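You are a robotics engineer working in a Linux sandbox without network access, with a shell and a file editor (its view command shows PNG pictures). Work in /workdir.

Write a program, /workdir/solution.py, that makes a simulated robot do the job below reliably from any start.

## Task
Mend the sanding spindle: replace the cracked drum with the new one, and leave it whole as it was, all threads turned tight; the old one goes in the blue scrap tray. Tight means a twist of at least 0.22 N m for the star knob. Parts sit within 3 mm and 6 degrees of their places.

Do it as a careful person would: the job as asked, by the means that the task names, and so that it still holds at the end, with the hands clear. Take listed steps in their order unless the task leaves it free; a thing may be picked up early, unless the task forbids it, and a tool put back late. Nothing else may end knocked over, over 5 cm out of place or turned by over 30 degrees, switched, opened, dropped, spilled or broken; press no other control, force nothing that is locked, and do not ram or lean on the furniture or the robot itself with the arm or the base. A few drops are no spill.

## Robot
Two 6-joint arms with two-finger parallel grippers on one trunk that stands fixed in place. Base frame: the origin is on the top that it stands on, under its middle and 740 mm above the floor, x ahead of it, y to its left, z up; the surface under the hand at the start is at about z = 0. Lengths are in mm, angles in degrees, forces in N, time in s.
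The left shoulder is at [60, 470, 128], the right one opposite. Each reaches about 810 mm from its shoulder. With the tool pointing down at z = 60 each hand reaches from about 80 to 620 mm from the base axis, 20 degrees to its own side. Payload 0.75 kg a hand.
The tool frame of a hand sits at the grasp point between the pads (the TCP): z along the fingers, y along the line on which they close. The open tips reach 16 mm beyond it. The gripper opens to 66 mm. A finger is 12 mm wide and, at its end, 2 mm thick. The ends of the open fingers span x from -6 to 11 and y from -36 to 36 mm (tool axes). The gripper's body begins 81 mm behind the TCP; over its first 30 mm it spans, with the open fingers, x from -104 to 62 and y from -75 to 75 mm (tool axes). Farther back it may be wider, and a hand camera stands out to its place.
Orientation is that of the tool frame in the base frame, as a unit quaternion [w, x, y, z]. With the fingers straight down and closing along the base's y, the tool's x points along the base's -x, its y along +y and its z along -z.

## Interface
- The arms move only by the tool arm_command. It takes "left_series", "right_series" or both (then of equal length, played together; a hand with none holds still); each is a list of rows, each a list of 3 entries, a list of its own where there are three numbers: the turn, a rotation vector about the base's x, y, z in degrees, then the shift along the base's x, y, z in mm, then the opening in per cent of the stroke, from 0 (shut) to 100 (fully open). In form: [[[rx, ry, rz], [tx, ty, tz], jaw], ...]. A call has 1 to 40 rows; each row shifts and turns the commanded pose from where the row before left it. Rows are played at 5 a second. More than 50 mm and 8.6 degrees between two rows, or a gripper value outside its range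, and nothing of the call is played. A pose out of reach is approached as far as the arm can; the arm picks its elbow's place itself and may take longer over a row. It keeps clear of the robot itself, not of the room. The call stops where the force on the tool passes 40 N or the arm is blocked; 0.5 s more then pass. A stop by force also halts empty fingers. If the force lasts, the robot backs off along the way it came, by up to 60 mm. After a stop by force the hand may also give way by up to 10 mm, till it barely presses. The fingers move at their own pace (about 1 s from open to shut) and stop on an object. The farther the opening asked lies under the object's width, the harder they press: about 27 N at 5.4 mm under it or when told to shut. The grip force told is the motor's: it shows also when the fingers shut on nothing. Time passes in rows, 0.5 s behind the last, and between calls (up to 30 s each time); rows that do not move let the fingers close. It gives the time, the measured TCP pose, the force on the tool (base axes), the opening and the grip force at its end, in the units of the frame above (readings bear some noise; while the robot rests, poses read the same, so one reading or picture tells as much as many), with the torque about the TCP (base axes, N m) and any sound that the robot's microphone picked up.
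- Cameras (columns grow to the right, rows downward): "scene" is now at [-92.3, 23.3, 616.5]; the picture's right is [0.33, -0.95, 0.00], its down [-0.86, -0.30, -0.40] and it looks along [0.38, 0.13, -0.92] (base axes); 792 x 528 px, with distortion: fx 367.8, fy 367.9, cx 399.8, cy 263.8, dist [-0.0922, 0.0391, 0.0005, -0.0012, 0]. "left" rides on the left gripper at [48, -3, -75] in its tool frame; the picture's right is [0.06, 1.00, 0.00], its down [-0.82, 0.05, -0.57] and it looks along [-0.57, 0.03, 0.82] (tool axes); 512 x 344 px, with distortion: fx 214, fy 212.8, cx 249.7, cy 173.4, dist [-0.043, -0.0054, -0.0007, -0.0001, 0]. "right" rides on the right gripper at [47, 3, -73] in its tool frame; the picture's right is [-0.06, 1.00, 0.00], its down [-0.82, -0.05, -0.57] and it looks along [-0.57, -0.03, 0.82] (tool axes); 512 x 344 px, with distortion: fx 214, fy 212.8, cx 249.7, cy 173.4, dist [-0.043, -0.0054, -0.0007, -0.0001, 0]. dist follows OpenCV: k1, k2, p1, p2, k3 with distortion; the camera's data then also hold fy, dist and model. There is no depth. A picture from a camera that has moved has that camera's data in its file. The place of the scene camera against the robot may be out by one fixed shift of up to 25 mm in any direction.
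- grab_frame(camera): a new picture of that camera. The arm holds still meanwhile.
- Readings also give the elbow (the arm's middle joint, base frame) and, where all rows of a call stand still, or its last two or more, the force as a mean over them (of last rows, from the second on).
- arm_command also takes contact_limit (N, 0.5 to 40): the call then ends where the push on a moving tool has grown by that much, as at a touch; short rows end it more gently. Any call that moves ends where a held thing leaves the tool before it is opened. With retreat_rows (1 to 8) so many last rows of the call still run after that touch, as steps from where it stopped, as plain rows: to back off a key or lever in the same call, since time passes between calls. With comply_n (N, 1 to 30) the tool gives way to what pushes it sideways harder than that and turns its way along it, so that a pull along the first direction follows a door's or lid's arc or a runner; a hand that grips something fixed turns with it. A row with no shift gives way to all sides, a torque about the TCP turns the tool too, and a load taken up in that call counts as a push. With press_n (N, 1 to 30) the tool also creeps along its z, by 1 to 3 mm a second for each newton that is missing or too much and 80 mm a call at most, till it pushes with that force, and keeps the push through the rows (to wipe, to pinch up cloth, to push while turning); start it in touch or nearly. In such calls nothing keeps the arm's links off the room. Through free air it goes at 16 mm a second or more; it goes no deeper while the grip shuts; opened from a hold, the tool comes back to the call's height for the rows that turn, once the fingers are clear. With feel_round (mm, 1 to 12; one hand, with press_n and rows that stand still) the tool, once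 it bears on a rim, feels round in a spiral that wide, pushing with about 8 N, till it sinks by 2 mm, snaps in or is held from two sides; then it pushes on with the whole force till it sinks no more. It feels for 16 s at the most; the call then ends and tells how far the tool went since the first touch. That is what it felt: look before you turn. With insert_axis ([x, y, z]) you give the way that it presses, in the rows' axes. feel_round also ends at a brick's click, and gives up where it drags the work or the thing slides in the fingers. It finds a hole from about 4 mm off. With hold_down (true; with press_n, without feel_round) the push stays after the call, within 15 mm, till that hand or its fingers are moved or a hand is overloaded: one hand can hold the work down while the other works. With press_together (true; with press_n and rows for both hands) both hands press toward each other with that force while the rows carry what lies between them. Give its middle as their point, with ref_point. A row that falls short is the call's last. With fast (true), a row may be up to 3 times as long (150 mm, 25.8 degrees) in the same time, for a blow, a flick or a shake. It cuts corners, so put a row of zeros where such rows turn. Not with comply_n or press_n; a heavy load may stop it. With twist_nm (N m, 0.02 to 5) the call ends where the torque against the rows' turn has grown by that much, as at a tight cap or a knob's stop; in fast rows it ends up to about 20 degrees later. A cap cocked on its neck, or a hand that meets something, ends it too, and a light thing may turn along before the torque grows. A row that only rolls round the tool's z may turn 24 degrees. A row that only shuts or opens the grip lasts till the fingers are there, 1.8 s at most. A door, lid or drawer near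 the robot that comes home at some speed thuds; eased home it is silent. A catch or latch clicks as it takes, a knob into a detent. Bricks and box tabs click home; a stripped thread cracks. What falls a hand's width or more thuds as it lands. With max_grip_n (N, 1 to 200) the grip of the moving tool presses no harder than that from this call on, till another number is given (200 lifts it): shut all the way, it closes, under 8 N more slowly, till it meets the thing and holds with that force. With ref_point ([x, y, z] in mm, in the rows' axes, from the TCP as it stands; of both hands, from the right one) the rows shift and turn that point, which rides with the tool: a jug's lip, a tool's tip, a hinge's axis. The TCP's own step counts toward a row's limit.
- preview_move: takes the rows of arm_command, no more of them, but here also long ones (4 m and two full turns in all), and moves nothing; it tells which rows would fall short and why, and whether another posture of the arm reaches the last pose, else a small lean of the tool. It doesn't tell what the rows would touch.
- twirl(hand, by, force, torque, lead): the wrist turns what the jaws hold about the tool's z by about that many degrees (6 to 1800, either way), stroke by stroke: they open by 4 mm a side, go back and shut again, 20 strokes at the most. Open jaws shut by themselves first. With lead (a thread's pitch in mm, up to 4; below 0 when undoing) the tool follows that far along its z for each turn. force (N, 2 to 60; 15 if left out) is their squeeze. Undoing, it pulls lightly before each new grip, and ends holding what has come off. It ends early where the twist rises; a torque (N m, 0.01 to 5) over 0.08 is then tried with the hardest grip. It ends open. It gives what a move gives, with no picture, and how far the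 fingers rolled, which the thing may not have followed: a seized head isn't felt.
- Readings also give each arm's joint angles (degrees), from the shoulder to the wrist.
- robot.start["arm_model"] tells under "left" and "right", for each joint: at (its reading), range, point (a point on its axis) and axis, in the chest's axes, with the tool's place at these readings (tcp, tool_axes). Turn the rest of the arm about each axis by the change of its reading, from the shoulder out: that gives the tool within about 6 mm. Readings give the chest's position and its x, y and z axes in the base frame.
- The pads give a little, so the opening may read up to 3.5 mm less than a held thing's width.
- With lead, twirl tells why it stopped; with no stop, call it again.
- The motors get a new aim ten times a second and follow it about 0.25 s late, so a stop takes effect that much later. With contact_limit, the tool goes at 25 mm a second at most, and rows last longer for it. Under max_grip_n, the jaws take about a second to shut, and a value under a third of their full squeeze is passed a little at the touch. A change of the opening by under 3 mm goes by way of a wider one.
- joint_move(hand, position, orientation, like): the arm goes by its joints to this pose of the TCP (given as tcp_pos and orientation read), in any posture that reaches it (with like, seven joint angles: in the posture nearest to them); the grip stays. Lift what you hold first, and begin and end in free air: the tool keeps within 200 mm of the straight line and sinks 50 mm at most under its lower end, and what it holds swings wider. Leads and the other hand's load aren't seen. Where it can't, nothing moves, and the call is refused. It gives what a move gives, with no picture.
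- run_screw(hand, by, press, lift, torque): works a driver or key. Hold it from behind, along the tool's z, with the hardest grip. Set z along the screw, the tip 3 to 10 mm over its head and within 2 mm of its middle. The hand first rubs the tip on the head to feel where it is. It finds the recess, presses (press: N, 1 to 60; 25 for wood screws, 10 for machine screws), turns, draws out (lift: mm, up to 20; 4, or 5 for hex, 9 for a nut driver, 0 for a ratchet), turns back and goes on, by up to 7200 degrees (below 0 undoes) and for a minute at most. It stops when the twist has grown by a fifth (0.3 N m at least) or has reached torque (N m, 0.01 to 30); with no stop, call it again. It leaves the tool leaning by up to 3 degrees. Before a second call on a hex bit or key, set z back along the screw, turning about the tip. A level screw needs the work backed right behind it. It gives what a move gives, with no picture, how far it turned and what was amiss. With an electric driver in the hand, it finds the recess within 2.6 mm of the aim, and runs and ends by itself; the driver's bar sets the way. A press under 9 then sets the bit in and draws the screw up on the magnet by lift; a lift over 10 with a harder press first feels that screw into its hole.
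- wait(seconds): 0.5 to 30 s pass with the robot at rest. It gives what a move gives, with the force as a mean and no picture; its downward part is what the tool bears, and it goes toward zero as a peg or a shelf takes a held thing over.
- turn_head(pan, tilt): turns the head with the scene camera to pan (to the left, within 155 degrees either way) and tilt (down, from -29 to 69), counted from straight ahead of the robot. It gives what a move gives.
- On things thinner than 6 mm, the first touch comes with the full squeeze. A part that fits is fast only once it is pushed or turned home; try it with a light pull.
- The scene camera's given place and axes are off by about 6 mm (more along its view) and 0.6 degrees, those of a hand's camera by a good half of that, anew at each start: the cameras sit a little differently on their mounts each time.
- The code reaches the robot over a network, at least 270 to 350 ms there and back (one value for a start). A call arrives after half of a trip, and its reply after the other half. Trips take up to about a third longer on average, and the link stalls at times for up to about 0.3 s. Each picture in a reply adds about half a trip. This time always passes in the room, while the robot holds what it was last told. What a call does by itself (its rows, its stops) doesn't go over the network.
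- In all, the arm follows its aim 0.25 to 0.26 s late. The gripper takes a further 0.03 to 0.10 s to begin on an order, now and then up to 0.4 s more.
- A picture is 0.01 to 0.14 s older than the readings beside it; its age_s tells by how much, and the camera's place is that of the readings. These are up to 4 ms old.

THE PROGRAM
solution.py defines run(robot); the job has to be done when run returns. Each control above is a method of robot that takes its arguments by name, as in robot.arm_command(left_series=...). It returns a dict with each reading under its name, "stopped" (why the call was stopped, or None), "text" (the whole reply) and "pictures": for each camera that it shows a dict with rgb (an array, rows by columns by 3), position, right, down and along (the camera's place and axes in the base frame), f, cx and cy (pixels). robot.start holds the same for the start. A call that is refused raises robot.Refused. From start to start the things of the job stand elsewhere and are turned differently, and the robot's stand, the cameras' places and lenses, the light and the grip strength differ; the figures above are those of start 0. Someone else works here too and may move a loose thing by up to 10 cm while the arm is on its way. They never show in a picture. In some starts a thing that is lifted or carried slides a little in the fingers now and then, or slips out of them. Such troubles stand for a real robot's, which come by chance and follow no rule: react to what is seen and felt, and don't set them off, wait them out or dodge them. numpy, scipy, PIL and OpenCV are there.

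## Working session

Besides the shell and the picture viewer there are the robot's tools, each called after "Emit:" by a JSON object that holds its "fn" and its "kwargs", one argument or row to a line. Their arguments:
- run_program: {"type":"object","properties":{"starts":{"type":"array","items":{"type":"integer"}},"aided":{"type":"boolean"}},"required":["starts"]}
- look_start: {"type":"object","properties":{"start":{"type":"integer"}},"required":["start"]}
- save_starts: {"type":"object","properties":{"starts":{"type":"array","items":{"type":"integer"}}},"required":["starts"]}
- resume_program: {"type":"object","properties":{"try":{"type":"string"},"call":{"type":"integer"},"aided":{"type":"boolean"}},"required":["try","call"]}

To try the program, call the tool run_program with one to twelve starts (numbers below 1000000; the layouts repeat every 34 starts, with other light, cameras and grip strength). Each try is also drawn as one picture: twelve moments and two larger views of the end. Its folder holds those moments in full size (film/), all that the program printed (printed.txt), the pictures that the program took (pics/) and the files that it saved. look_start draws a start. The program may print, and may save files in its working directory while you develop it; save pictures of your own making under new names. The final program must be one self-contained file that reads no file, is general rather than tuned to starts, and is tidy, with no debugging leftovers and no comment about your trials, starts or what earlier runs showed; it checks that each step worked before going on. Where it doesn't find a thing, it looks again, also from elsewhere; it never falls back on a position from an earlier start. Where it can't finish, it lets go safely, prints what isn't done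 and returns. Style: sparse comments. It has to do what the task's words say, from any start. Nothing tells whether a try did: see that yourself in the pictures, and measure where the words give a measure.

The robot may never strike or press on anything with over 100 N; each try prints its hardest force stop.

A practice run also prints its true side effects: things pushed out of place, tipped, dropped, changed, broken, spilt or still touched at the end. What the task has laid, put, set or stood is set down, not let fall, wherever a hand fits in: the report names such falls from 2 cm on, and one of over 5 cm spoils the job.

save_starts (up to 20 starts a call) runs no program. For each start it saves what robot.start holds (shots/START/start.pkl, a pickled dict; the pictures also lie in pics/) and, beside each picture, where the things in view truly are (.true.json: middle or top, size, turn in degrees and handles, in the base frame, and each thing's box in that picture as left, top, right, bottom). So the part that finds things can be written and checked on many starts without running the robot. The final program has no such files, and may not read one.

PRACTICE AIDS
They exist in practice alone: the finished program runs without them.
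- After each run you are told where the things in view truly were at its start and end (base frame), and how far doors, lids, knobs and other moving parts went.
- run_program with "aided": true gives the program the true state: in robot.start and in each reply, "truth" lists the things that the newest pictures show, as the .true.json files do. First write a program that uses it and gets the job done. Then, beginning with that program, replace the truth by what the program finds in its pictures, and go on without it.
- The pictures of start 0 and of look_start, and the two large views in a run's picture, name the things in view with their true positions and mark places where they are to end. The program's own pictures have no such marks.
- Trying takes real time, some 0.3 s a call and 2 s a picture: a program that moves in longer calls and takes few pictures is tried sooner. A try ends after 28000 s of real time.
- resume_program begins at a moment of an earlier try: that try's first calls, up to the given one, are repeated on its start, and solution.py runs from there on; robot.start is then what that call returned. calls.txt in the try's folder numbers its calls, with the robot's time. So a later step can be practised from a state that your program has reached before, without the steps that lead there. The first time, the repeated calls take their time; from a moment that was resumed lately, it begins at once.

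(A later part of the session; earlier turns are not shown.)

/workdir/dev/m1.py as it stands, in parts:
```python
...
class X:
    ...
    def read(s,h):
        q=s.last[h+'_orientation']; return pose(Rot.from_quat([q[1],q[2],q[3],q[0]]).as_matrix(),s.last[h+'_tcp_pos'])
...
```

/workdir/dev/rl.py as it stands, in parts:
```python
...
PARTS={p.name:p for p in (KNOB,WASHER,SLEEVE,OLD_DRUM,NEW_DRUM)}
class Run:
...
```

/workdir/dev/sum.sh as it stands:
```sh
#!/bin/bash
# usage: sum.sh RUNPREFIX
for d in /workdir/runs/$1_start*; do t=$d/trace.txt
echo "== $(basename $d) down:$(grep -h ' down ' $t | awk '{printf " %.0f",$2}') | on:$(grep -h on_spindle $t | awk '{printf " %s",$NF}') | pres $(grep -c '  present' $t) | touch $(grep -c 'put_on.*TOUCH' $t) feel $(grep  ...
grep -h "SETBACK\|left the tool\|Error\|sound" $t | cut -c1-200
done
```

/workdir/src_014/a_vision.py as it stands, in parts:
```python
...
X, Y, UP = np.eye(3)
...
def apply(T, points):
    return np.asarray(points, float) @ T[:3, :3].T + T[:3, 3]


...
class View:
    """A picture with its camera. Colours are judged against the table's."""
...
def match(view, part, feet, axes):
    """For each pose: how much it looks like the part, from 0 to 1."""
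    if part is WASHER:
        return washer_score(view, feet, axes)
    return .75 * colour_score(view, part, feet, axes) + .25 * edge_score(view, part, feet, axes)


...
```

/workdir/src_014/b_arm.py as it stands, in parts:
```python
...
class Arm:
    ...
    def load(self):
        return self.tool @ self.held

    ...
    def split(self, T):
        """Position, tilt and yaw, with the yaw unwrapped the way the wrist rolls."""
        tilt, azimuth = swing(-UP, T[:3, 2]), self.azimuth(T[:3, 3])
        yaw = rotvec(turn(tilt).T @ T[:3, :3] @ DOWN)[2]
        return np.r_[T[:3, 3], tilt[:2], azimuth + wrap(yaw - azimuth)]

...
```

Emit:
{"fn": "run_program", "kwargs": {
  "starts": [3,4,5,6,7,9,10,12,14,15,16,17],
  "aided": true
}}

```text
start 3: the program ran to its end; ended at 711 s after 341 calls; force stops 0; side effects: none; picture: runs/015_start3/film.png
truly, at the start (base frame, mm): new drum middle [190.0, -197.0, 38.0], turned 7.0 degrees; sanding sleeve middle [180.0, -20.0, 61.0], turned -90.0 degrees; clamp washer middle [180.0, -20.0, 105.0], turned -90.0 degrees; star knob middle [180.0, -20.0, 123.0], turned -90.0 degrees; blue scrap tray top [120.0, 250.0, 4.0], turned -90.0 degrees; leaflet middle [376.0, 73.0, 133.0], turned -87.0 degrees; scrap tray middle [120.0, 250.0, 18.0], turned -90.0 degrees
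truly, at the end (base frame, mm): new drum middle [180.0, -20.0, 60.0], turned -83.0 degrees; sanding sleeve middle [180.0, -21.0, 61.0], turned -89.0 degrees; clamp washer middle [180.0, -20.0, 104.0], turned -89.0 degrees; star knob middle [180.0, -20.0, 123.0], turned -125.0 degrees; cracked drum middle [114.0, 250.0, 42.0], turned -101.0 degrees; blue scrap tray top [119.0, 253.0, 4.0], turned -90.0 degrees; scrap tray middle [119.0, 253.0, 18.0], turned -90.0 degrees; leaflet middle [376.0, 73.0, 133.0], turned -87.0 degrees
Done: new drum fitted, cracked drum in the tray, star knob tightened to 0.49 N m.

start 4: the program ran to its end; ended at 699 s after 335 calls; force stops 0; side effects: none; picture: runs/015_start4/film.png
truly, at the start (base frame, mm): new drum middle [94.0, -226.0, 38.0], turned -135.0 degrees; sanding sleeve middle [180.0, -20.0, 61.0], turned -90.0 degrees; clamp washer middle [180.0, -20.0, 105.0], turned -90.0 degrees; star knob middle [180.0, -20.0, 123.0], turned -90.0 degrees; blue scrap tray top [120.0, 250.0, 4.0], turned -90.0 degrees; leaflet middle [367.0, -41.0, 133.0], turned -85.0 degrees; scrap tray middle [120.0, 250.0, 18.0], turned -90.0 degrees
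truly, at the end (base frame, mm): new drum middle [180.0, -20.0, 60.0], turned 134.0 degrees; sanding sleeve middle [180.0, -21.0, 61.0], turned -127.0 degrees; clamp washer middle [180.0, -20.0, 104.0], turned -68.0 degrees; star knob middle [180.0, -20.0, 123.0], turned -172.0 degrees; cracked drum middle [121.0, 251.0, 42.0], turned -103.0 degrees; blue scrap tray top [120.0, 251.0, 4.0], turned -90.0 degrees; scrap tray middle [120.0, 251.0, 18.0], turned -90.0 degrees; leaflet middle [367.0, -41.0, 133.0], turned -85.0 degrees
Done: new drum fitted, cracked drum in the tray, star knob tightened to 0.46 N m.

start 5: the program ran to its end; ended at 779 s after 385 calls; force stops 0; side effects: none; picture: runs/015_start5/film.png
truly, at the start (base frame, mm): new drum middle [159.0, -237.0, 38.0], turned 128.0 degrees; sanding sleeve middle [180.0, -20.0, 61.0], turned -90.0 degrees; clamp washer middle [180.0, -20.0, 105.0], turned -90.0 degrees; star knob middle [180.0, -20.0, 123.0], turned -90.0 degrees; blue scrap tray top [120.0, 250.0, 4.0], turned -90.0 degrees; leaflet middle [420.0, -102.0, 133.0], turned -90.0 degrees; scrap tray middle [120.0, 250.0, 18.0], turned -90.0 degrees
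truly, at the end (base frame, mm): sanding sleeve middle [180.0, -20.0, 61.0], turned -59.0 degrees; clamp washer middle [180.0, -20.0, 104.0], turned 159.0 degrees; star knob middle [180.0, -20.0, 123.0], turned -37.0 degrees; cracked drum middle [116.0, 247.0, 42.0], turned -100.0 degrees; blue scrap tray top [120.0, 250.0, 4.0], turned -90.0 degrees; scrap tray middle [120.0, 250.0, 18.0], turned -90.0 degrees; leaflet middle [420.0, -102.0, 133.0], turned -90.0 degrees
Setback: the clamp washer slipped out of the fingers.
Setback: the clamp washer slipped out of the fingers.
Done: new drum fitted, cracked drum in the tray, star knob tightened to 0.46 N m.

start 6: the program ran to its end; ended at 772 s after 373 calls; force stops 0; side effects: none; picture: runs/015_start6/film.png
truly, at the start (base frame, mm): new drum middle [246.0, -172.0, 38.0], turned 116.0 degrees; sanding sleeve middle [180.0, -20.0, 61.0], turned -90.0 degrees; clamp washer middle [180.0, -20.0, 105.0], turned -90.0 degrees; star knob middle [180.0, -20.0, 123.0], turned -90.0 degrees; blue scrap tray top [120.0, 250.0, 4.0], turned -90.0 degrees; leaflet middle [385.0, 106.0, 133.0], turned -97.0 degrees; scrap tray middle [120.0, 250.0, 18.0], turned -90.0 degrees
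truly, at the end (base frame, mm): sanding sleeve middle [180.0, -20.0, 61.0], turned -88.0 degrees; clamp washer middle [180.0, -20.0, 104.0], turned -88.0 degrees; star knob middle [180.0, -20.0, 123.0], turned -163.0 degrees; cracked drum middle [124.0, 251.0, 42.0], turned -102.0 degrees; blue scrap tray top [120.0, 250.0, 4.0], turned -90.0 degrees; scrap tray middle [120.0, 250.0, 18.0], turned -90.0 degrees; leaflet middle [385.0, 106.0, 133.0], turned -97.0 degrees
Setback: the thread did not catch.
Done: new drum fitted, cracked drum in the tray, star knob tightened to 0.44 N m.

start 7: the program ran to its end; ended at 747 s after 359 calls; force stops 0; side effects: none; picture: runs/015_start7/film.png
truly, at the start (base frame, mm): new drum middle [132.0, -191.0, 38.0], turned 136.0 degrees; sanding sleeve middle [180.0, -20.0, 61.0], turned -90.0 degrees; clamp washer middle [180.0, -20.0, 105.0], turned -90.0 degrees; star knob middle [180.0, -20.0, 123.0], turned -90.0 degrees; blue scrap tray top [120.0, 250.0, 4.0], turned -90.0 degrees; leaflet middle [389.0, -6.0, 133.0], turned -84.0 degrees; scrap tray middle [120.0, 250.0, 18.0], turned -90.0 degrees
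truly, at the end (base frame, mm): sanding sleeve middle [180.0, -21.0, 61.0], turned -88.0 degrees; clamp washer middle [180.0, -20.0, 104.0], turned -119.0 degrees; star knob middle [180.0, -20.0, 123.0], turned -68.0 degrees; cracked drum middle [121.0, 248.0, 42.0], turned -106.0 degrees; blue scrap tray top [120.0, 250.0, 4.0], turned -90.0 degrees; scrap tray middle [120.0, 250.0, 18.0], turned -90.0 degrees; leaflet middle [389.0, -6.0, 133.0], turned -84.0 degrees
Done: new drum fitted, cracked drum in the tray, star knob tightened to 0.50 N m.

start 9: the program ran to its end; ended at 758 s after 377 calls; force stops 0; side effects: none; picture: runs/015_start9/film.png
truly, at the start (base frame, mm): new drum middle [158.0, -164.0, 38.0], turned 88.0 degrees; sanding sleeve middle [180.0, -20.0, 61.0], turned -90.0 degrees; clamp washer middle [180.0, -20.0, 105.0], turned -90.0 degrees; star knob middle [180.0, -20.0, 123.0], turned -90.0 degrees; blue scrap tray top [120.0, 250.0, 4.0], turned -90.0 degrees; leaflet middle [414.0, -5.0, 133.0], turned -87.0 degrees; scrap tray middle [120.0, 250.0, 18.0], turned -90.0 degrees
truly, at the end (base frame, mm): new drum middle [180.0, -19.0, 60.0], turned -57.0 degrees; sanding sleeve middle [180.0, -19.0, 61.0], turned -90.0 degrees; clamp washer middle [180.0, -20.0, 104.0], turned -88.0 degrees; star knob middle [180.0, -20.0, 123.0], turned -76.0 degrees; cracked drum middle [116.0, 248.0, 42.0], turned -90.0 degrees; blue scrap tray top [120.0, 251.0, 4.0], turned -90.0 degrees; scrap tray middle [120.0, 251.0, 18.0], turned -90.0 degrees; leaflet middle [414.0, -5.0, 133.0], turned -87.0 degrees
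Done: new drum fitted, cracked drum in the tray, star knob tightened to 0.49 N m.

start 10: the program ran to its end; ended at 742 s after 360 calls; force stops 0; side effects: none; picture: runs/015_start10/film.png
truly, at the start (base frame, mm): new drum middle [163.0, -209.0, 38.0], turned 152.0 degrees; sanding sleeve middle [180.0, -20.0, 61.0], turned -90.0 degrees; clamp washer middle [180.0, -20.0, 105.0], turned -90.0 degrees; star knob middle [180.0, -20.0, 123.0], turned -90.0 degrees; blue scrap tray top [120.0, 250.0, 4.0], turned -90.0 degrees; leaflet middle [405.0, -79.0, 133.0], turned -93.0 degrees; scrap tray middle [120.0, 250.0, 18.0], turned -90.0 degrees
truly, at the end (base frame, mm): sanding sleeve middle [180.0, -20.0, 61.0], turned -57.0 degrees; clamp washer middle [180.0, -20.0, 104.0], turned -89.0 degrees; star knob middle [180.0, -20.0, 123.0], turned 81.0 degrees; cracked drum middle [119.0, 249.0, 42.0], turned -100.0 degrees; blue scrap tray top [120.0, 251.0, 4.0], turned -90.0 degrees; scrap tray middle [120.0, 251.0, 18.0], turned -90.0 degrees; leaflet middle [405.0, -79.0, 133.0], turned -93.0 degrees
Done: new drum fitted, cracked drum in the tray, star knob tightened to 0.43 N m.

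start 12: the program ran to its end; ended at 713 s after 349 calls; force stops 0; side effects: none; picture: runs/015_start12/film.png
truly, at the start (base frame, mm): new drum middle [40.0, -108.0, 38.0], turned -50.0 degrees; sanding sleeve middle [180.0, -70.0, 61.0], turned -90.0 degrees; clamp washer middle [180.0, -70.0, 105.0], turned -90.0 degrees; star knob middle [180.0, -70.0, 123.0], turned -90.0 degrees; blue scrap tray top [120.0, 200.0, 4.0], turned -90.0 degrees; leaflet middle [368.0, -71.0, 133.0], turned -96.0 degrees; scrap tray middle [120.0, 200.0, 18.0], turned -90.0 degrees
truly, at the end (base frame, mm): new drum middle [180.0, -70.0, 60.0], turned 11.0 degrees; sanding sleeve middle [179.0, -70.0, 61.0], turned -88.0 degrees; clamp washer middle [180.0, -70.0, 104.0], turned -98.0 degrees; star knob middle [180.0, -70.0, 123.0], turned -88.0 degrees; cracked drum middle [117.0, 194.0, 42.0], turned -135.0 degrees; blue scrap tray top [120.0, 200.0, 4.0], turned -90.0 degrees; scrap tray middle [120.0, 200.0, 18.0], turned -90.0 degrees; leaflet middle [368.0, -71.0, 133.0], turned -96.0 degrees
Done: new drum fitted, cracked drum in the tray, star knob tightened to 0.44 N m.

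start 14: the program ran to its end; ended at 738 s after 347 calls; force stops 0; side effects: none; picture: runs/015_start14/film.png
truly, at the start (base frame, mm): new drum middle [239.0, -167.0, 38.0], turned -31.0 degrees; sanding sleeve middle [180.0, -20.0, 61.0], turned -90.0 degrees; clamp washer middle [180.0, -20.0, 105.0], turned -90.0 degrees; star knob middle [180.0, -20.0, 123.0], turned -90.0 degrees; blue scrap tray top [120.0, 250.0, 4.0], turned -90.0 degrees; leaflet middle [398.0, -52.0, 133.0], turned -95.0 degrees; scrap tray middle [120.0, 250.0, 18.0], turned -90.0 degrees
truly, at the end (base frame, mm): new drum middle [180.0, -20.0, 60.0], turned 128.0 degrees; sanding sleeve middle [180.0, -20.0, 61.0], turned -88.0 degrees; clamp washer middle [180.0, -20.0, 104.0], turned -90.0 degrees; star knob middle [180.0, -20.0, 123.0], turned -102.0 degrees; cracked drum middle [120.0, 251.0, 42.0], turned -101.0 degrees; blue scrap tray top [120.0, 250.0, 4.0], turned -90.0 degrees; scrap tray middle [120.0, 250.0, 18.0], turned -90.0 degrees; leaflet middle [398.0, -52.0, 133.0], turned -95.0 degrees
Done: new drum fitted, cracked drum in the tray, star knob tightened to 0.44 N m.

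start 15: the program ran to its end; ended at 696 s after 340 calls; force stops 0; side effects: none; picture: runs/015_start15/film.png
truly, at the start (base frame, mm): new drum middle [223.0, -206.0, 38.0], turned 116.0 degrees; sanding sleeve middle [180.0, -20.0, 61.0], turned -90.0 degrees; clamp washer middle [180.0, -20.0, 105.0], turned -90.0 degrees; star knob middle [180.0, -20.0, 123.0], turned -90.0 degrees; blue scrap tray top [120.0, 250.0, 4.0], turned -90.0 degrees; leaflet middle [376.0, -54.0, 133.0], turned -91.0 degrees; scrap tray middle [120.0, 250.0, 18.0], turned -90.0 degrees
truly, at the end (base frame, mm): sanding sleeve middle [180.0, -21.0, 61.0], turned -89.0 degrees; clamp washer middle [180.0, -20.0, 104.0], turned -99.0 degrees; star knob middle [180.0, -20.0, 123.0], turned -71.0 degrees; cracked drum middle [119.0, 250.0, 42.0], turned -101.0 degrees; blue scrap tray top [120.0, 250.0, 4.0], turned -90.0 degrees; scrap tray middle [120.0, 250.0, 18.0], turned -90.0 degrees; leaflet middle [376.0, -54.0, 133.0], turned -91.0 degrees
Done: new drum fitted, cracked drum in the tray, star knob tightened to 0.47 N m.

start 16: the program ran to its end; ended at 716 s after 348 calls; force stops 0; side effects: none; picture: runs/015_start16/film.png
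truly, at the start (base frame, mm): new drum middle [23.0, -139.0, 38.0], turned -120.0 degrees; sanding sleeve middle [180.0, -20.0, 61.0], turned -90.0 degrees; clamp washer middle [180.0, -20.0, 105.0], turned -90.0 degrees; star knob middle [180.0, -20.0, 123.0], turned -90.0 degrees; blue scrap tray top [120.0, 250.0, 4.0], turned -90.0 degrees; leaflet middle [391.0, 88.0, 133.0], turned -89.0 degrees; scrap tray middle [120.0, 250.0, 18.0], turned -90.0 degrees
truly, at the end (base frame, mm): new drum middle [180.0, -20.0, 60.0], turned -110.0 degrees; sanding sleeve middle [180.0, -20.0, 61.0], turned -77.0 degrees; clamp washer middle [180.0, -20.0, 104.0], turned -89.0 degrees; star knob middle [180.0, -20.0, 123.0], turned -94.0 degrees; cracked drum middle [120.0, 251.0, 42.0], turned -103.0 degrees; blue scrap tray top [120.0, 251.0, 4.0], turned -90.0 degrees; scrap tray middle [120.0, 251.0, 18.0], turned -90.0 degrees; leaflet middle [391.0, 88.0, 133.0], turned -89.0 degrees
Done: new drum fitted, cracked drum in the tray, star knob tightened to 0.46 N m.

start 17: the program ran to its end; ended at 732 s after 349 calls; force stops 0; side effects: none; picture: runs/015_start17/film.png
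truly, at the start (base frame, mm): new drum middle [153.0, -160.0, 38.0], turned -142.0 degrees; sanding sleeve middle [180.0, -20.0, 61.0], turned -90.0 degrees; clamp washer middle [180.0, -20.0, 105.0], turned -90.0 degrees; star knob middle [180.0, -20.0, 123.0], turned -90.0 degrees; blue scrap tray top [120.0, 250.0, 4.0], turned -90.0 degrees; leaflet middle [366.0, -69.0, 133.0], turned -88.0 degrees; scrap tray middle [120.0, 250.0, 18.0], turned -90.0 degrees
truly, at the end (base frame, mm): sanding sleeve middle [180.0, -20.0, 61.0], turned -89.0 degrees; clamp washer middle [180.0, -20.0, 104.0], turned -90.0 degrees; star knob middle [180.0, -20.0, 123.0], turned -96.0 degrees; cracked drum middle [113.0, 249.0, 42.0], turned -101.0 degrees; blue scrap tray top [120.0, 250.0, 4.0], turned -90.0 degrees; scrap tray middle [120.0, 250.0, 18.0], turned -90.0 degrees; leaflet middle [366.0, -69.0, 133.0], turned -88.0 degrees
Done: new drum fitted, cracked drum in the tray, star knob tightened to 0.42 N m.
```

```bash
cd /workdir; dev/sum.sh 015 | cut -c1-210; cat > dev/troubles.py <<'E'
import sys,glob,pickle,re,numpy as np
for d in sorted(sum([glob.glob(f'/workdir/runs/{p}_start*') for p in sys.argv[1:]],[])):
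    L=open(d+'/trace.txt').read().split('\n'); out=[]; last=''
    for l in L:
        if l[:4].strip().isdigit(): last=l
        m=re.match(r'\s+inspect (.*) \[(.*)\] (.*)',l)
        if m:
            x=np.array(m[2].split(),float)
            if float(m[3])>.5 and (abs(x[:2]).max()>3.5 or abs(x[3:]).max()>3.5): out.append(f'  slide? {" ".join(last.split()[:2])} {m[1]} {x} q{m[3]}')
    log=pickle.load(open(d+'/log.pkl','rb')); pos={}
    for i,l in enumerate(log):
        for a in l['arms'].values():
            if a['part']: pos.pop(a['part'],None)
        held=[a['part'] for a in l['arms'].values()]
        for t in l['o'].get('truth',[]) if l['name']=='grab_frame' else []:
            if 'centre' in t and t['name'] not in held:
                c=np.array(t['centre'][:2]); p=pos.get(t['name'])
                if p is not None and np.linalg.norm(c-p)>3: out.append(f'  moved {i+1} {l["where"]} {t["name"]} {p}->{c}')
                pos[t['name']]=c
    if out: print(d.split('/')[-1]); print('\n'.join(out))
E
python3 dev/troubles.py 011 014 015
```

```text
== 015_start10 down: -1 1 0 3 | on: 0.84 1.00 0.00 1.00 | pres 13 | touch 8 feel 0 | insp-fail 0 |  twists [14.0 43.0] 111.00   knob [ 0.0 0.3 -1.1] 0.98 111.00
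== 015_start12 down: -0 -0 2 1 | on: 0.84 1.00 0.00 1.00 | pres 16 | touch 6 feel 0 | insp-fail 0 |  twists [17.0 38.0 44.0] 111.00   knob [ 0.3 0.4 -1.1] 0.88 111.00
== 015_start14 down: -0 -0 1 1 | on: 0.83 1.00 0.00 0.94 | pres 13 | touch 5 feel 0 | insp-fail 0 |  twists [22.0 33.0 44.0] 111.00   knob [ 0.5 0.7 -1.3] 0.88 111.00
== 015_start15 down: 1 -0 1 2 | on: 0.83 1.00 0.00 1.00 | pres 12 | touch 4 feel 0 | insp-fail 0 |  twists [13.0 38.0 47.0] 111.00   knob [ 0.3 0.4 -1.8] 0.94 111.00
== 015_start16 down: 100 -1 0 2 -1 | on: 0.85 1.00 0.00 1.00 | pres 10 | touch 8 feel 1 | insp-fail 2 |  twists [16.0 46.0] 111.00   knob [ 0.3 0.5 -0.5] 0.92 111.00
== 015_start17 down: 0 0 1 1 | on: 0.83 1.00 0.00 1.00 | pres 10 | touch 8 feel 0 | insp-fail 0 |  twists [15.0 42.0] 111.00   knob [ 0.1 -0.1 -1.5] 0.90 111.00
== 015_start3 down: 0 -1 2 -1 | on: 0.84 1.00 0.00 1.00 | pres 10 | touch 6 feel 0 | insp-fail 0 |  twists [21.0 39.0 49.0] 111.00   knob [ 0.2 0.4 -1.2] 0.96 111.00
== 015_start4 down: -0 -0 0 2 | on: 0.83 1.00 0.00 0.93 | pres 8 | touch 5 feel 0 | insp-fail 0 |  twists [18.0 40.0 46.0] 111.00   knob [ 0.1 0.6 -0.6] 0.98 111.00
== 015_start5 down: -0 -0 -0 -1 | on: 0.84 1.00 0.85 0.83 0.00 1.00 | pres 13 | touch 6 feel 0 | insp-fail 2 |  twists [18.0 41.0 46.0] 111.00   knob [ 0.3 0.3 -0.9] 0.92 111.00
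239 move<travel<present t459 r [ -84.5 -155.9  193.0   -2.0    0.3   58.6] F[2.0 9.3 4.0] M[-3.2 -0.1 -0.3] w0.0  stopped in row 8 (right hand): the held thing left the tool
        SETBACK the clamp washer slipped out of the fingers
        SETBACK the clamp washer slipped out of the fingers
== 015_start6 down: 0 -1 1 3 -1 | on: 0.83 1.00 0.01 1.00 | pres 19 | touch 6 feel 0 | insp-fail 0 |  twists [ 9.0 44.0] 111.00   knob [ 0.4 0.4 -1.7] 0.94 111.00
        SETBACK the thread did not catch
== 015_start7 down: -0 -1 2 -1 | on: 0.84 1.00 0.00 1.00 | pres 15 | touch 9 feel 0 | insp-fail 2 |  twists [24.0 37.0 40.0 50.0] 111.00   knob [ 1.1 1.0 -1.5] 0.83 111.00
== 015_start9 down: -0 0 -1 6 -2 | on: 0.83 1.00 0.00 1.00 | pres 14 | touch 15 feel 1 | insp-fail 0 |  twists [14.0 49.0] 111.00   knob [-0.5 0.2 -1.2] 0.94 111.00
011_start1
  slide? 57 look<fix<_fix2<deliver<step star knob [ 0.8  0.  -0.  -4.  -0.4  4. ] q0.85
  moved 54 look<<lambda><unscrew<step star knob [180. -20.]->[184. -19.]
014_start13
  slide? 91 fix<set_down clamp washer [-0.4  2.7  0.   0.2 -0.3 -5.4] q0.86
  slide? 115 fix sanding sleeve [ 0.  -1.6  0.  -0.   0.  -5.9] q0.71
  slide? 142 fix cracked drum [ -2.1  -0.9  -0.    0.1  -2.8 -23.8] q0.86
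  slide? 202 fix<present<put_on sanding sleeve [-0.8  0.3  0.  -0.7 -0.7 -4.8] q0.61
014_start2
  moved 229 fix<pick clamp washer [ 240. -222.]->[ 259. -276.]
015_start10
  slide? 62 fix star knob [-1.4  0.4  0.  -4.3 -0.2 -1.9] q0.94
  slide? 65 fix<set_down star knob [-0.4  1.4  0.   1.2 -0.1 -4.1] q0.94
  moved 196 fix<pick sanding sleeve [ 225. -174.]->[ 163. -163.]
015_start14
  slide? 63 fix star knob [-1.6  0.1  0.  -4.  -0.4 -1. ] q0.94
015_start3
  moved 149 fix<set_down<scrap scrap tray [120. 250.]->[119. 253.]
015_start4
  slide? 57 fix star knob [-0.2 -0.1 -0.  -3.7 -0.2 -8. ] q0.98
  slide? 108 fix sanding sleeve [ 1.7 -1.1  0.   3.6  1.3 -2.5] q0.71
  slide? 197 fix<present<put_on sanding sleeve [-0.1 -0.4 -0.   0.4 -0.  -3.8] q0.64
015_start5
  slide? 114 fix sanding sleeve [-1.4 -8.  -0.   1.3  1.3 -8.4] q0.75
  slide? 117 fix<set_down sanding sleeve [  1.6   7.7  -0.   -0.5  -0.9 -18.7] q0.86
015_start7
  slide? 169 fix<present<put_on new drum [ 0.4  0.4 -0.  -0.2  0.4 -4.2] q0.74
015_start9
  moved 165 fix clamp washer [  77. -179.]->[  14. -177.]
```

```bash
cd /workdir && grep -B7 -A9 SETBACK runs/015_start5/trace.txt | grep -v "can_pass\|locate" | cut -c1-170; echo; grep -B22 -A3 SETBACK runs/015_start6/trace.txt | grep -v "can_pass\|locate" | cut -c1-170
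```

```text
235 grip<close_on<pick t454 r [ -84.4 -157.6   21.1   -0.0    0.0   59.9] F[0.5 3.9 6.3] M[-3.9 -0.1 -0.3] w43.4  
236 shift<rise<pick t455 r [ -84.9 -163.1   48.3   -1.3    0.1   59.9] F[-0.4  0.0 -9.1] M[ 3.2 -1.1  0.8] w43.4  
237 fix |clamp w 93,-185,34,1,-142  fix [ 0.9  2.3 -3.9 -1.3 -1.5 -1.5]
        inspect clamp washer [ 0.1  0.2 -0.0  0.2 -0.2 -1.8] 0.86
239 move<travel<present t459 r [ -84.5 -155.9  193.0   -2.0    0.3   58.6] F[2.0 9.3 4.0] M[-3.2 -0.1 -0.3] w0.0  stopped in row 8 (right hand): the held thing left the t
240 move<travel<present t460 r [ -84.9 -156.8  192.5   -2.1    0.4   58.6] F[1.4 9.8 3.9] M[-3.2  0.1 -0.2] w0.0 seconds=0.8 
        SETBACK the clamp washer slipped out of the fingers
241 grip t462 r [ -85.0 -157.0  192.6   -2.1    0.4   58.6] F[1.2 4.6 0.0] M[ 2.2 -1.0  0.3] w65.5  
242 move<travel<overlook t465 r [-20.7 -62.0 199.9   0.0  -0.3  30.6] F[ -2.5 -11.0  -5.3] M[3.6 0.2 0.0] w65.5  
243 fix<overlook<search |clamp w 74,-176,7,0,-142  fix [ 1.0  2.7 -2.1 -2.1  0.5 -1.1]
        on_spindle new drum 0.85
244 move<travel<withdraw t468 r [  15.8 -307.5  293.4   -0.1   -0.8    0.2] F[4.5 4.6 3.6] M[ 1.8 -3.0  0.0] w65.5  
245 scene<search 
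246 scene<search 
--
251 fix<pick  fix [ 0.7  2.3 -3.8 -0.4 -1.8 -2.2]
252 move<pick t486 r [-103.7 -153.8   44.4    0.4   -0.0   60.4] F[ 0.5 -0.1 -2.3] M[ 3.3 -0.5  0.6] w65.5  
253 lower<pick t487 r [-104.8 -151.6   35.9    0.6    0.1   60.3] F[0.0 1.5 5.4] M[-3.6  0.5 -0.6] w65.5  
254 lower<pick t489 r [-105.5 -153.9   20.9    0.3    0.2   60.4] F[0.3 2.6 4.9] M[-3.4  0.5 -0.4] w65.5 contact_limit=6 
255 grip<close_on<pick t491 r [-105.5 -154.0   20.1    0.2    0.1   60.1] F[ 0.0 -3.8  2.6] M[3.8 0.2 0.1] w43.2  
256 shift<rise<pick t492 r [-105.1 -159.8   46.9   -1.6    0.2   60.0] F[ 0.6 -0.5 -8.3] M[ 3.0 -1.2  0.9] w33.3  
        SETBACK the clamp washer slipped out of the fingers
257 grip t494 r [-105.1 -159.7   48.4   -1.6    0.2   60.0] F[ 0.4 -0.4 -7.0] M[ 3.5 -0.6  0.8] w66.0  
258 move<travel<overlook t497 r [-21.5 -57.6 204.7   0.7  -0.7  30.6] F[ -2.8 -10.8  -5.7] M[3.7 0.0 0.2] w66.0  
259 fix<overlook<search |clamp w 74,-182,7,0,-143  fix [ 0.9  2.7 -2.0 -2.0  0.9 -0.6]
        on_spindle new drum 0.83
260 move<travel<withdraw t501 r [  18.5 -300.4  297.8    0.5   -1.6    0.4] F[3.8 5.2 4.9] M[ 2.8 -1.5  0.1] w66.0  
261 scene<search 
262 scene<search 

268 move<travel<present t532 r [ -0.9   1.0 155.4  -1.2   3.3 179.8] F[ 0.1  0.6 -0.3] M[-0.6 -0.3 -0.2] w37.4  
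269 fix<present<put_on |star kn 182,-19,145,3,-120  fix [ 0.5 -1.6  2.4  6.5  6.7 -1.3]
        inspect star knob [ 0.5  1.6  0.0 -0.9 -0.1  0.8] 0.92
        present [ 1.6  0.6  0.8 -1.4 -0.8  6.4]
270 move<present<put_on t537 r [ -1.4   0.1 158.8   0.7   3.5 179.8] F[ 0.7  0.2 -2.9] M[ 1.5 -1.4 -0.2] w37.4  
271 fix<present<put_on |star kn 180,-19,149,4,-119  fix [ 0.7 -1.2  2.5  7.4  6.3 -1.6]
        inspect star knob [-0.6 -0.4 -0.0  0.4 -0.0 -0.3] 0.94
        present [-0.7 -1.0  0.0 -0.1 -0.7  2.9]
272 lower<put_on t539 r [ -1.2   0.7 151.5   0.9   3.1 179.9] F[2.0 7.9 4.0] M[-2.3  1.5  0.1] w37.4  
273 lower<put_on t540 r [ -1.0  -1.3 142.6   0.5   2.8 179.8] F[-2.9 -8.8 -4.4] M[ 2.5 -1.8 -0.2] w37.4 contact_limit=6 stopped in row 4 (right hand): TOUCH
274 lower<put_on t542 r [ -1.4  -1.6 146.6   0.4   2.9 180.0] F[ -3.0 -11.5  -4.9] M[ 2.6 -1.7 -0.3] w37.4 seconds=0.8 
275 lower<put_on t543 r [ -1.0   0.0 146.0   0.7   2.9 180.0] F[-0.6 -3.8  2.5] M[-3.1  0.1  0.3] w37.4  
276 lower<put_on t544 r [ -1.1  -0.9 146.1   0.5   2.8 179.9] F[ -3.0 -11.8  -4.9] M[ 2.8 -1.5 -0.2] w37.4 contact_limit=6 stopped in row 2 (right hand): TOUCH
277 lower<put_on t546 r [ -1.3  -0.3 146.6   0.5   3.1 179.9] F[-2.0 -9.1 -2.7] M[ 2.0 -1.4 -0.2] w37.4 seconds=0.8 
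        down 3.08
278 put_on |star kn 179,-19,136,0,-119 
279 shift<start_thread<put_on t548 r [ -0.6   0.1 146.1   0.7   2.9 179.9] F[ 0.3 -3.9  4.6] M[ 0.9 -0.3 -0.1] w37.4  
280 roll<turn_knob<start_thread t552 r [  2.6  -1.8 142.8  -0.9   3.3 -65.5] F[-0.3 -4.6  6.7] M[ 1.4 -2.3  0.4] w37.2 twist_nm=0.45 
281 turn_knob<start_thread<put_on |star kn 180,-20,133,3,-4 
282 shift<start_thread<put_on t553 r [  2.3  -2.2 143.5  -1.1   3.3 -65.9] F[ -2.4 -12.5  -4.4] M[ 2.7 -1.0  0.2] w37.2  
283 shift<comes_up<start_thread t555 r [ -1.7  -0.4 156.2  -1.3   3.8 -65.4] F[-2.9 -8.7 -5.4] M[ 2.9 -1.8  0.0] w37.2  
284 shift<rise<put_on t556 r [ -1.6   0.4 173.8  -1.3   3.8 -65.4] F[-2.6 -9.3 -5.2] M[ 2.4 -2.2  0.1] w37.2  
        SETBACK the thread did not catch
285 fix |star kn 176,-17,164,4,-4  fix [ 0.8 -1.1  2.5  7.0  7.0 -1.5]
        inspect star knob [ 0.4  0.2 -0.0  0.2 -0.1 -0.3] 0.96
```

```bash
cd /workdir && cat > dev/mk5.py <<'E'
# collects held-part pictures with truth into /tmp/held.pkl
import sys; sys.path.insert(0,'/workdir/dev')
from rl import *
out=[]
for d in sorted(sum([glob.glob(f'/workdir/runs/{p}_start*') for p in sys.argv[1:]],[])):
    r=Run(d); tr={int(l[:4].split()[0]):l for l in open(d+'/trace.txt').read().split('\n') if l[:4].strip()[:3].strip().isdigit()}
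    first=None
    for i,l in enumerate(r.log,1):
        a=[(n,a) for n,a in l['arms'].items() if a['part']]
        if not a: first=None; continue
        n,a=a[0]
        if first is None: first=a['held']
        if l['name']!='grab_frame' or l['k']['camera']!=n or not l['where'].startswith('fix') or 'nofix' in tr[i]: continue
        v=r.view(i); t=v.truth.get(a['part'])
        if t is None: continue
        sp=np.array([180,-20 if l['plate'][1,3]>-45 else -70,0]); nx=r.log[i]['arms'][n]
        out.append(dict(run=d.split('/')[-1],i=i,where=l['where'],part=a['part'],tool=v.tool,held=a['held'],first=first,after=nx['held'],centre=np.array(t['centre'])+l['plate'][:3,3]-sp,zz=t['foot_top_z'],tilt=t['tilt'],pic=r.pic[i],p=l['o']['pictures'][n],T=v.T,white=v.white))
pickle.dump(out,open('/tmp/held.pkl','wb')); print(len(out))
E
python3 dev/mk5.py 014 015; cat > dev/t5.py <<'E'
import sys,time; sys.path.insert(0,'/workdir/dev')
from rl import *
H=pickle.load(open('/tmp/held.pkl','rb'))
def err(h,L):
    p=PARTS[h['part']]; c=apply(L,p.height/2*UP); return np.r_[c-h['centre'],np.degrees(np.arccos(min(1,L[2,2])))-h['tilt']]
def view(h):
    p=dict(h['p']); p['rgb']=cv2.imread(h['pic'])[...,::-1]; v=View(p); v.T=h['T']; v.white=h['white']; return v
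if __name__=='__main__':
  for n in PARTS:
    for key in ('first','after'):
      for w in ('present','other'):
        hs=[h for h in H if h['part']==n and ('present' in h['where'])==(w=='present')]
        if not hs: continue
        E=np.array([np.r_[(e:=err(h,h['tool']@h[key]))[:3]@h['tool'][:3,:3],e[3]] for h in hs]); print(n[:8],key,w,len(E),'mean',E.mean(0),'sd',E.std(0),'max',abs(E).max(0))
E
python3 dev/t5.py
```

```text
361
star kno first present 69 mean [ 0.6  0.3 -0.3 -0.3] sd [1.5 0.7 0.5 0.6] max [3.4 2.2 1.3 1.5]
star kno first other 44 mean [ 0.1  0.1 -0.2  0.4] sd [2.1 1.0 1.8 0.8] max [3.9 3.0 7.5 2.5]
star kno after present 69 mean [-0.2  0.2  1.1 -2.7] sd [1.0 0.7 0.5 1.5] max [2.1 2.0 2.3 5.3]
star kno after other 44 mean [0.6 0.0 0.9 0.7] sd [1.1 1.0 0.7 1.2] max [2.9 3.0 2.4 3.9]
clamp wa first present 48 mean [-0.2  0.4 -0.9  0.0] sd [1.4 0.8 0.9 0.5] max [4.2 2.0 3.0 1.0]
clamp wa first other 45 mean [0.6 0.7 0.0 0.1] sd [1.3 1.3 1.2 0.4] max [4.1 4.3 3.9 1.0]
clamp wa after present 48 mean [-0.4  0.2  0.3 -0.4] sd [1.3 0.8 0.5 0.7] max [2.8 1.7 1.5 1.9]
clamp wa after other 45 mean [0.2 0.6 0.5 0.1] sd [1.1 1.4 1.1 0.7] max [2.9 4.2 3.6 2.1]
sanding  first present 46 mean [-0.1 -0.1  0.1 -0.1] sd [1.6 0.8 1.3 0.6] max [3.7 2.2 4.2 1.5]
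sanding  first other 45 mean [ 1.4  0.4 -1.9 -0.2] sd [1.6 1.6 5.2 0.7] max [ 6.0  5.7 26.8  2.3]
sanding  after present 46 mean [-0.5 -0.2  0.6 -0.2] sd [1.3 0.9 0.4 0.5] max [3.1 2.5 1.7 1.0]
sanding  after other 45 mean [ 0.6  0.4  0.3 -0.0] sd [1.6 1.6 2.0 0.8] max [ 5.5  5.8 11.1  5.0]
cracked  first other 17 mean [ 0.5  0.1 -3.6  0.4] sd [1.1 0.7 7.8 0.9] max [ 3.9  1.6 25.2  1.6]
cracked  after other 17 mean [ 0.3 -0.0  0.6  0.2] sd [0.9 0.5 0.6 0.4] max [3.3 1.1 1.4 0.7]
new drum first present 37 mean [0.2 0.3 0.0 0.2] sd [1.4 0.7 1.2 0.5] max [4.3 1.9 3.9 1.2]
new drum first other 10 mean [0.9 0.6 0.8 0.2] sd [0.9 0.9 0.6 0.4] max [2.3 2.1 1.5 0.9]
new drum after present 37 mean [ 0.0  0.2  0.2 -0.1] sd [1.1 0.7 0.5 0.5] max [2.9 2.0 1.0 0.9]
new drum after other 10 mean [ 0.6  0.5  0.6 -0.2] sd [0.5 0.9 0.6 0.3] max [1.2 1.9 1.8 0.8]
```

```bash
cd /workdir && grep -B14 -A8 "down 100" runs/015_start16/trace.txt | grep -v "can_pass\|locate" | cut -c1-190
```

```text
(no output)
```

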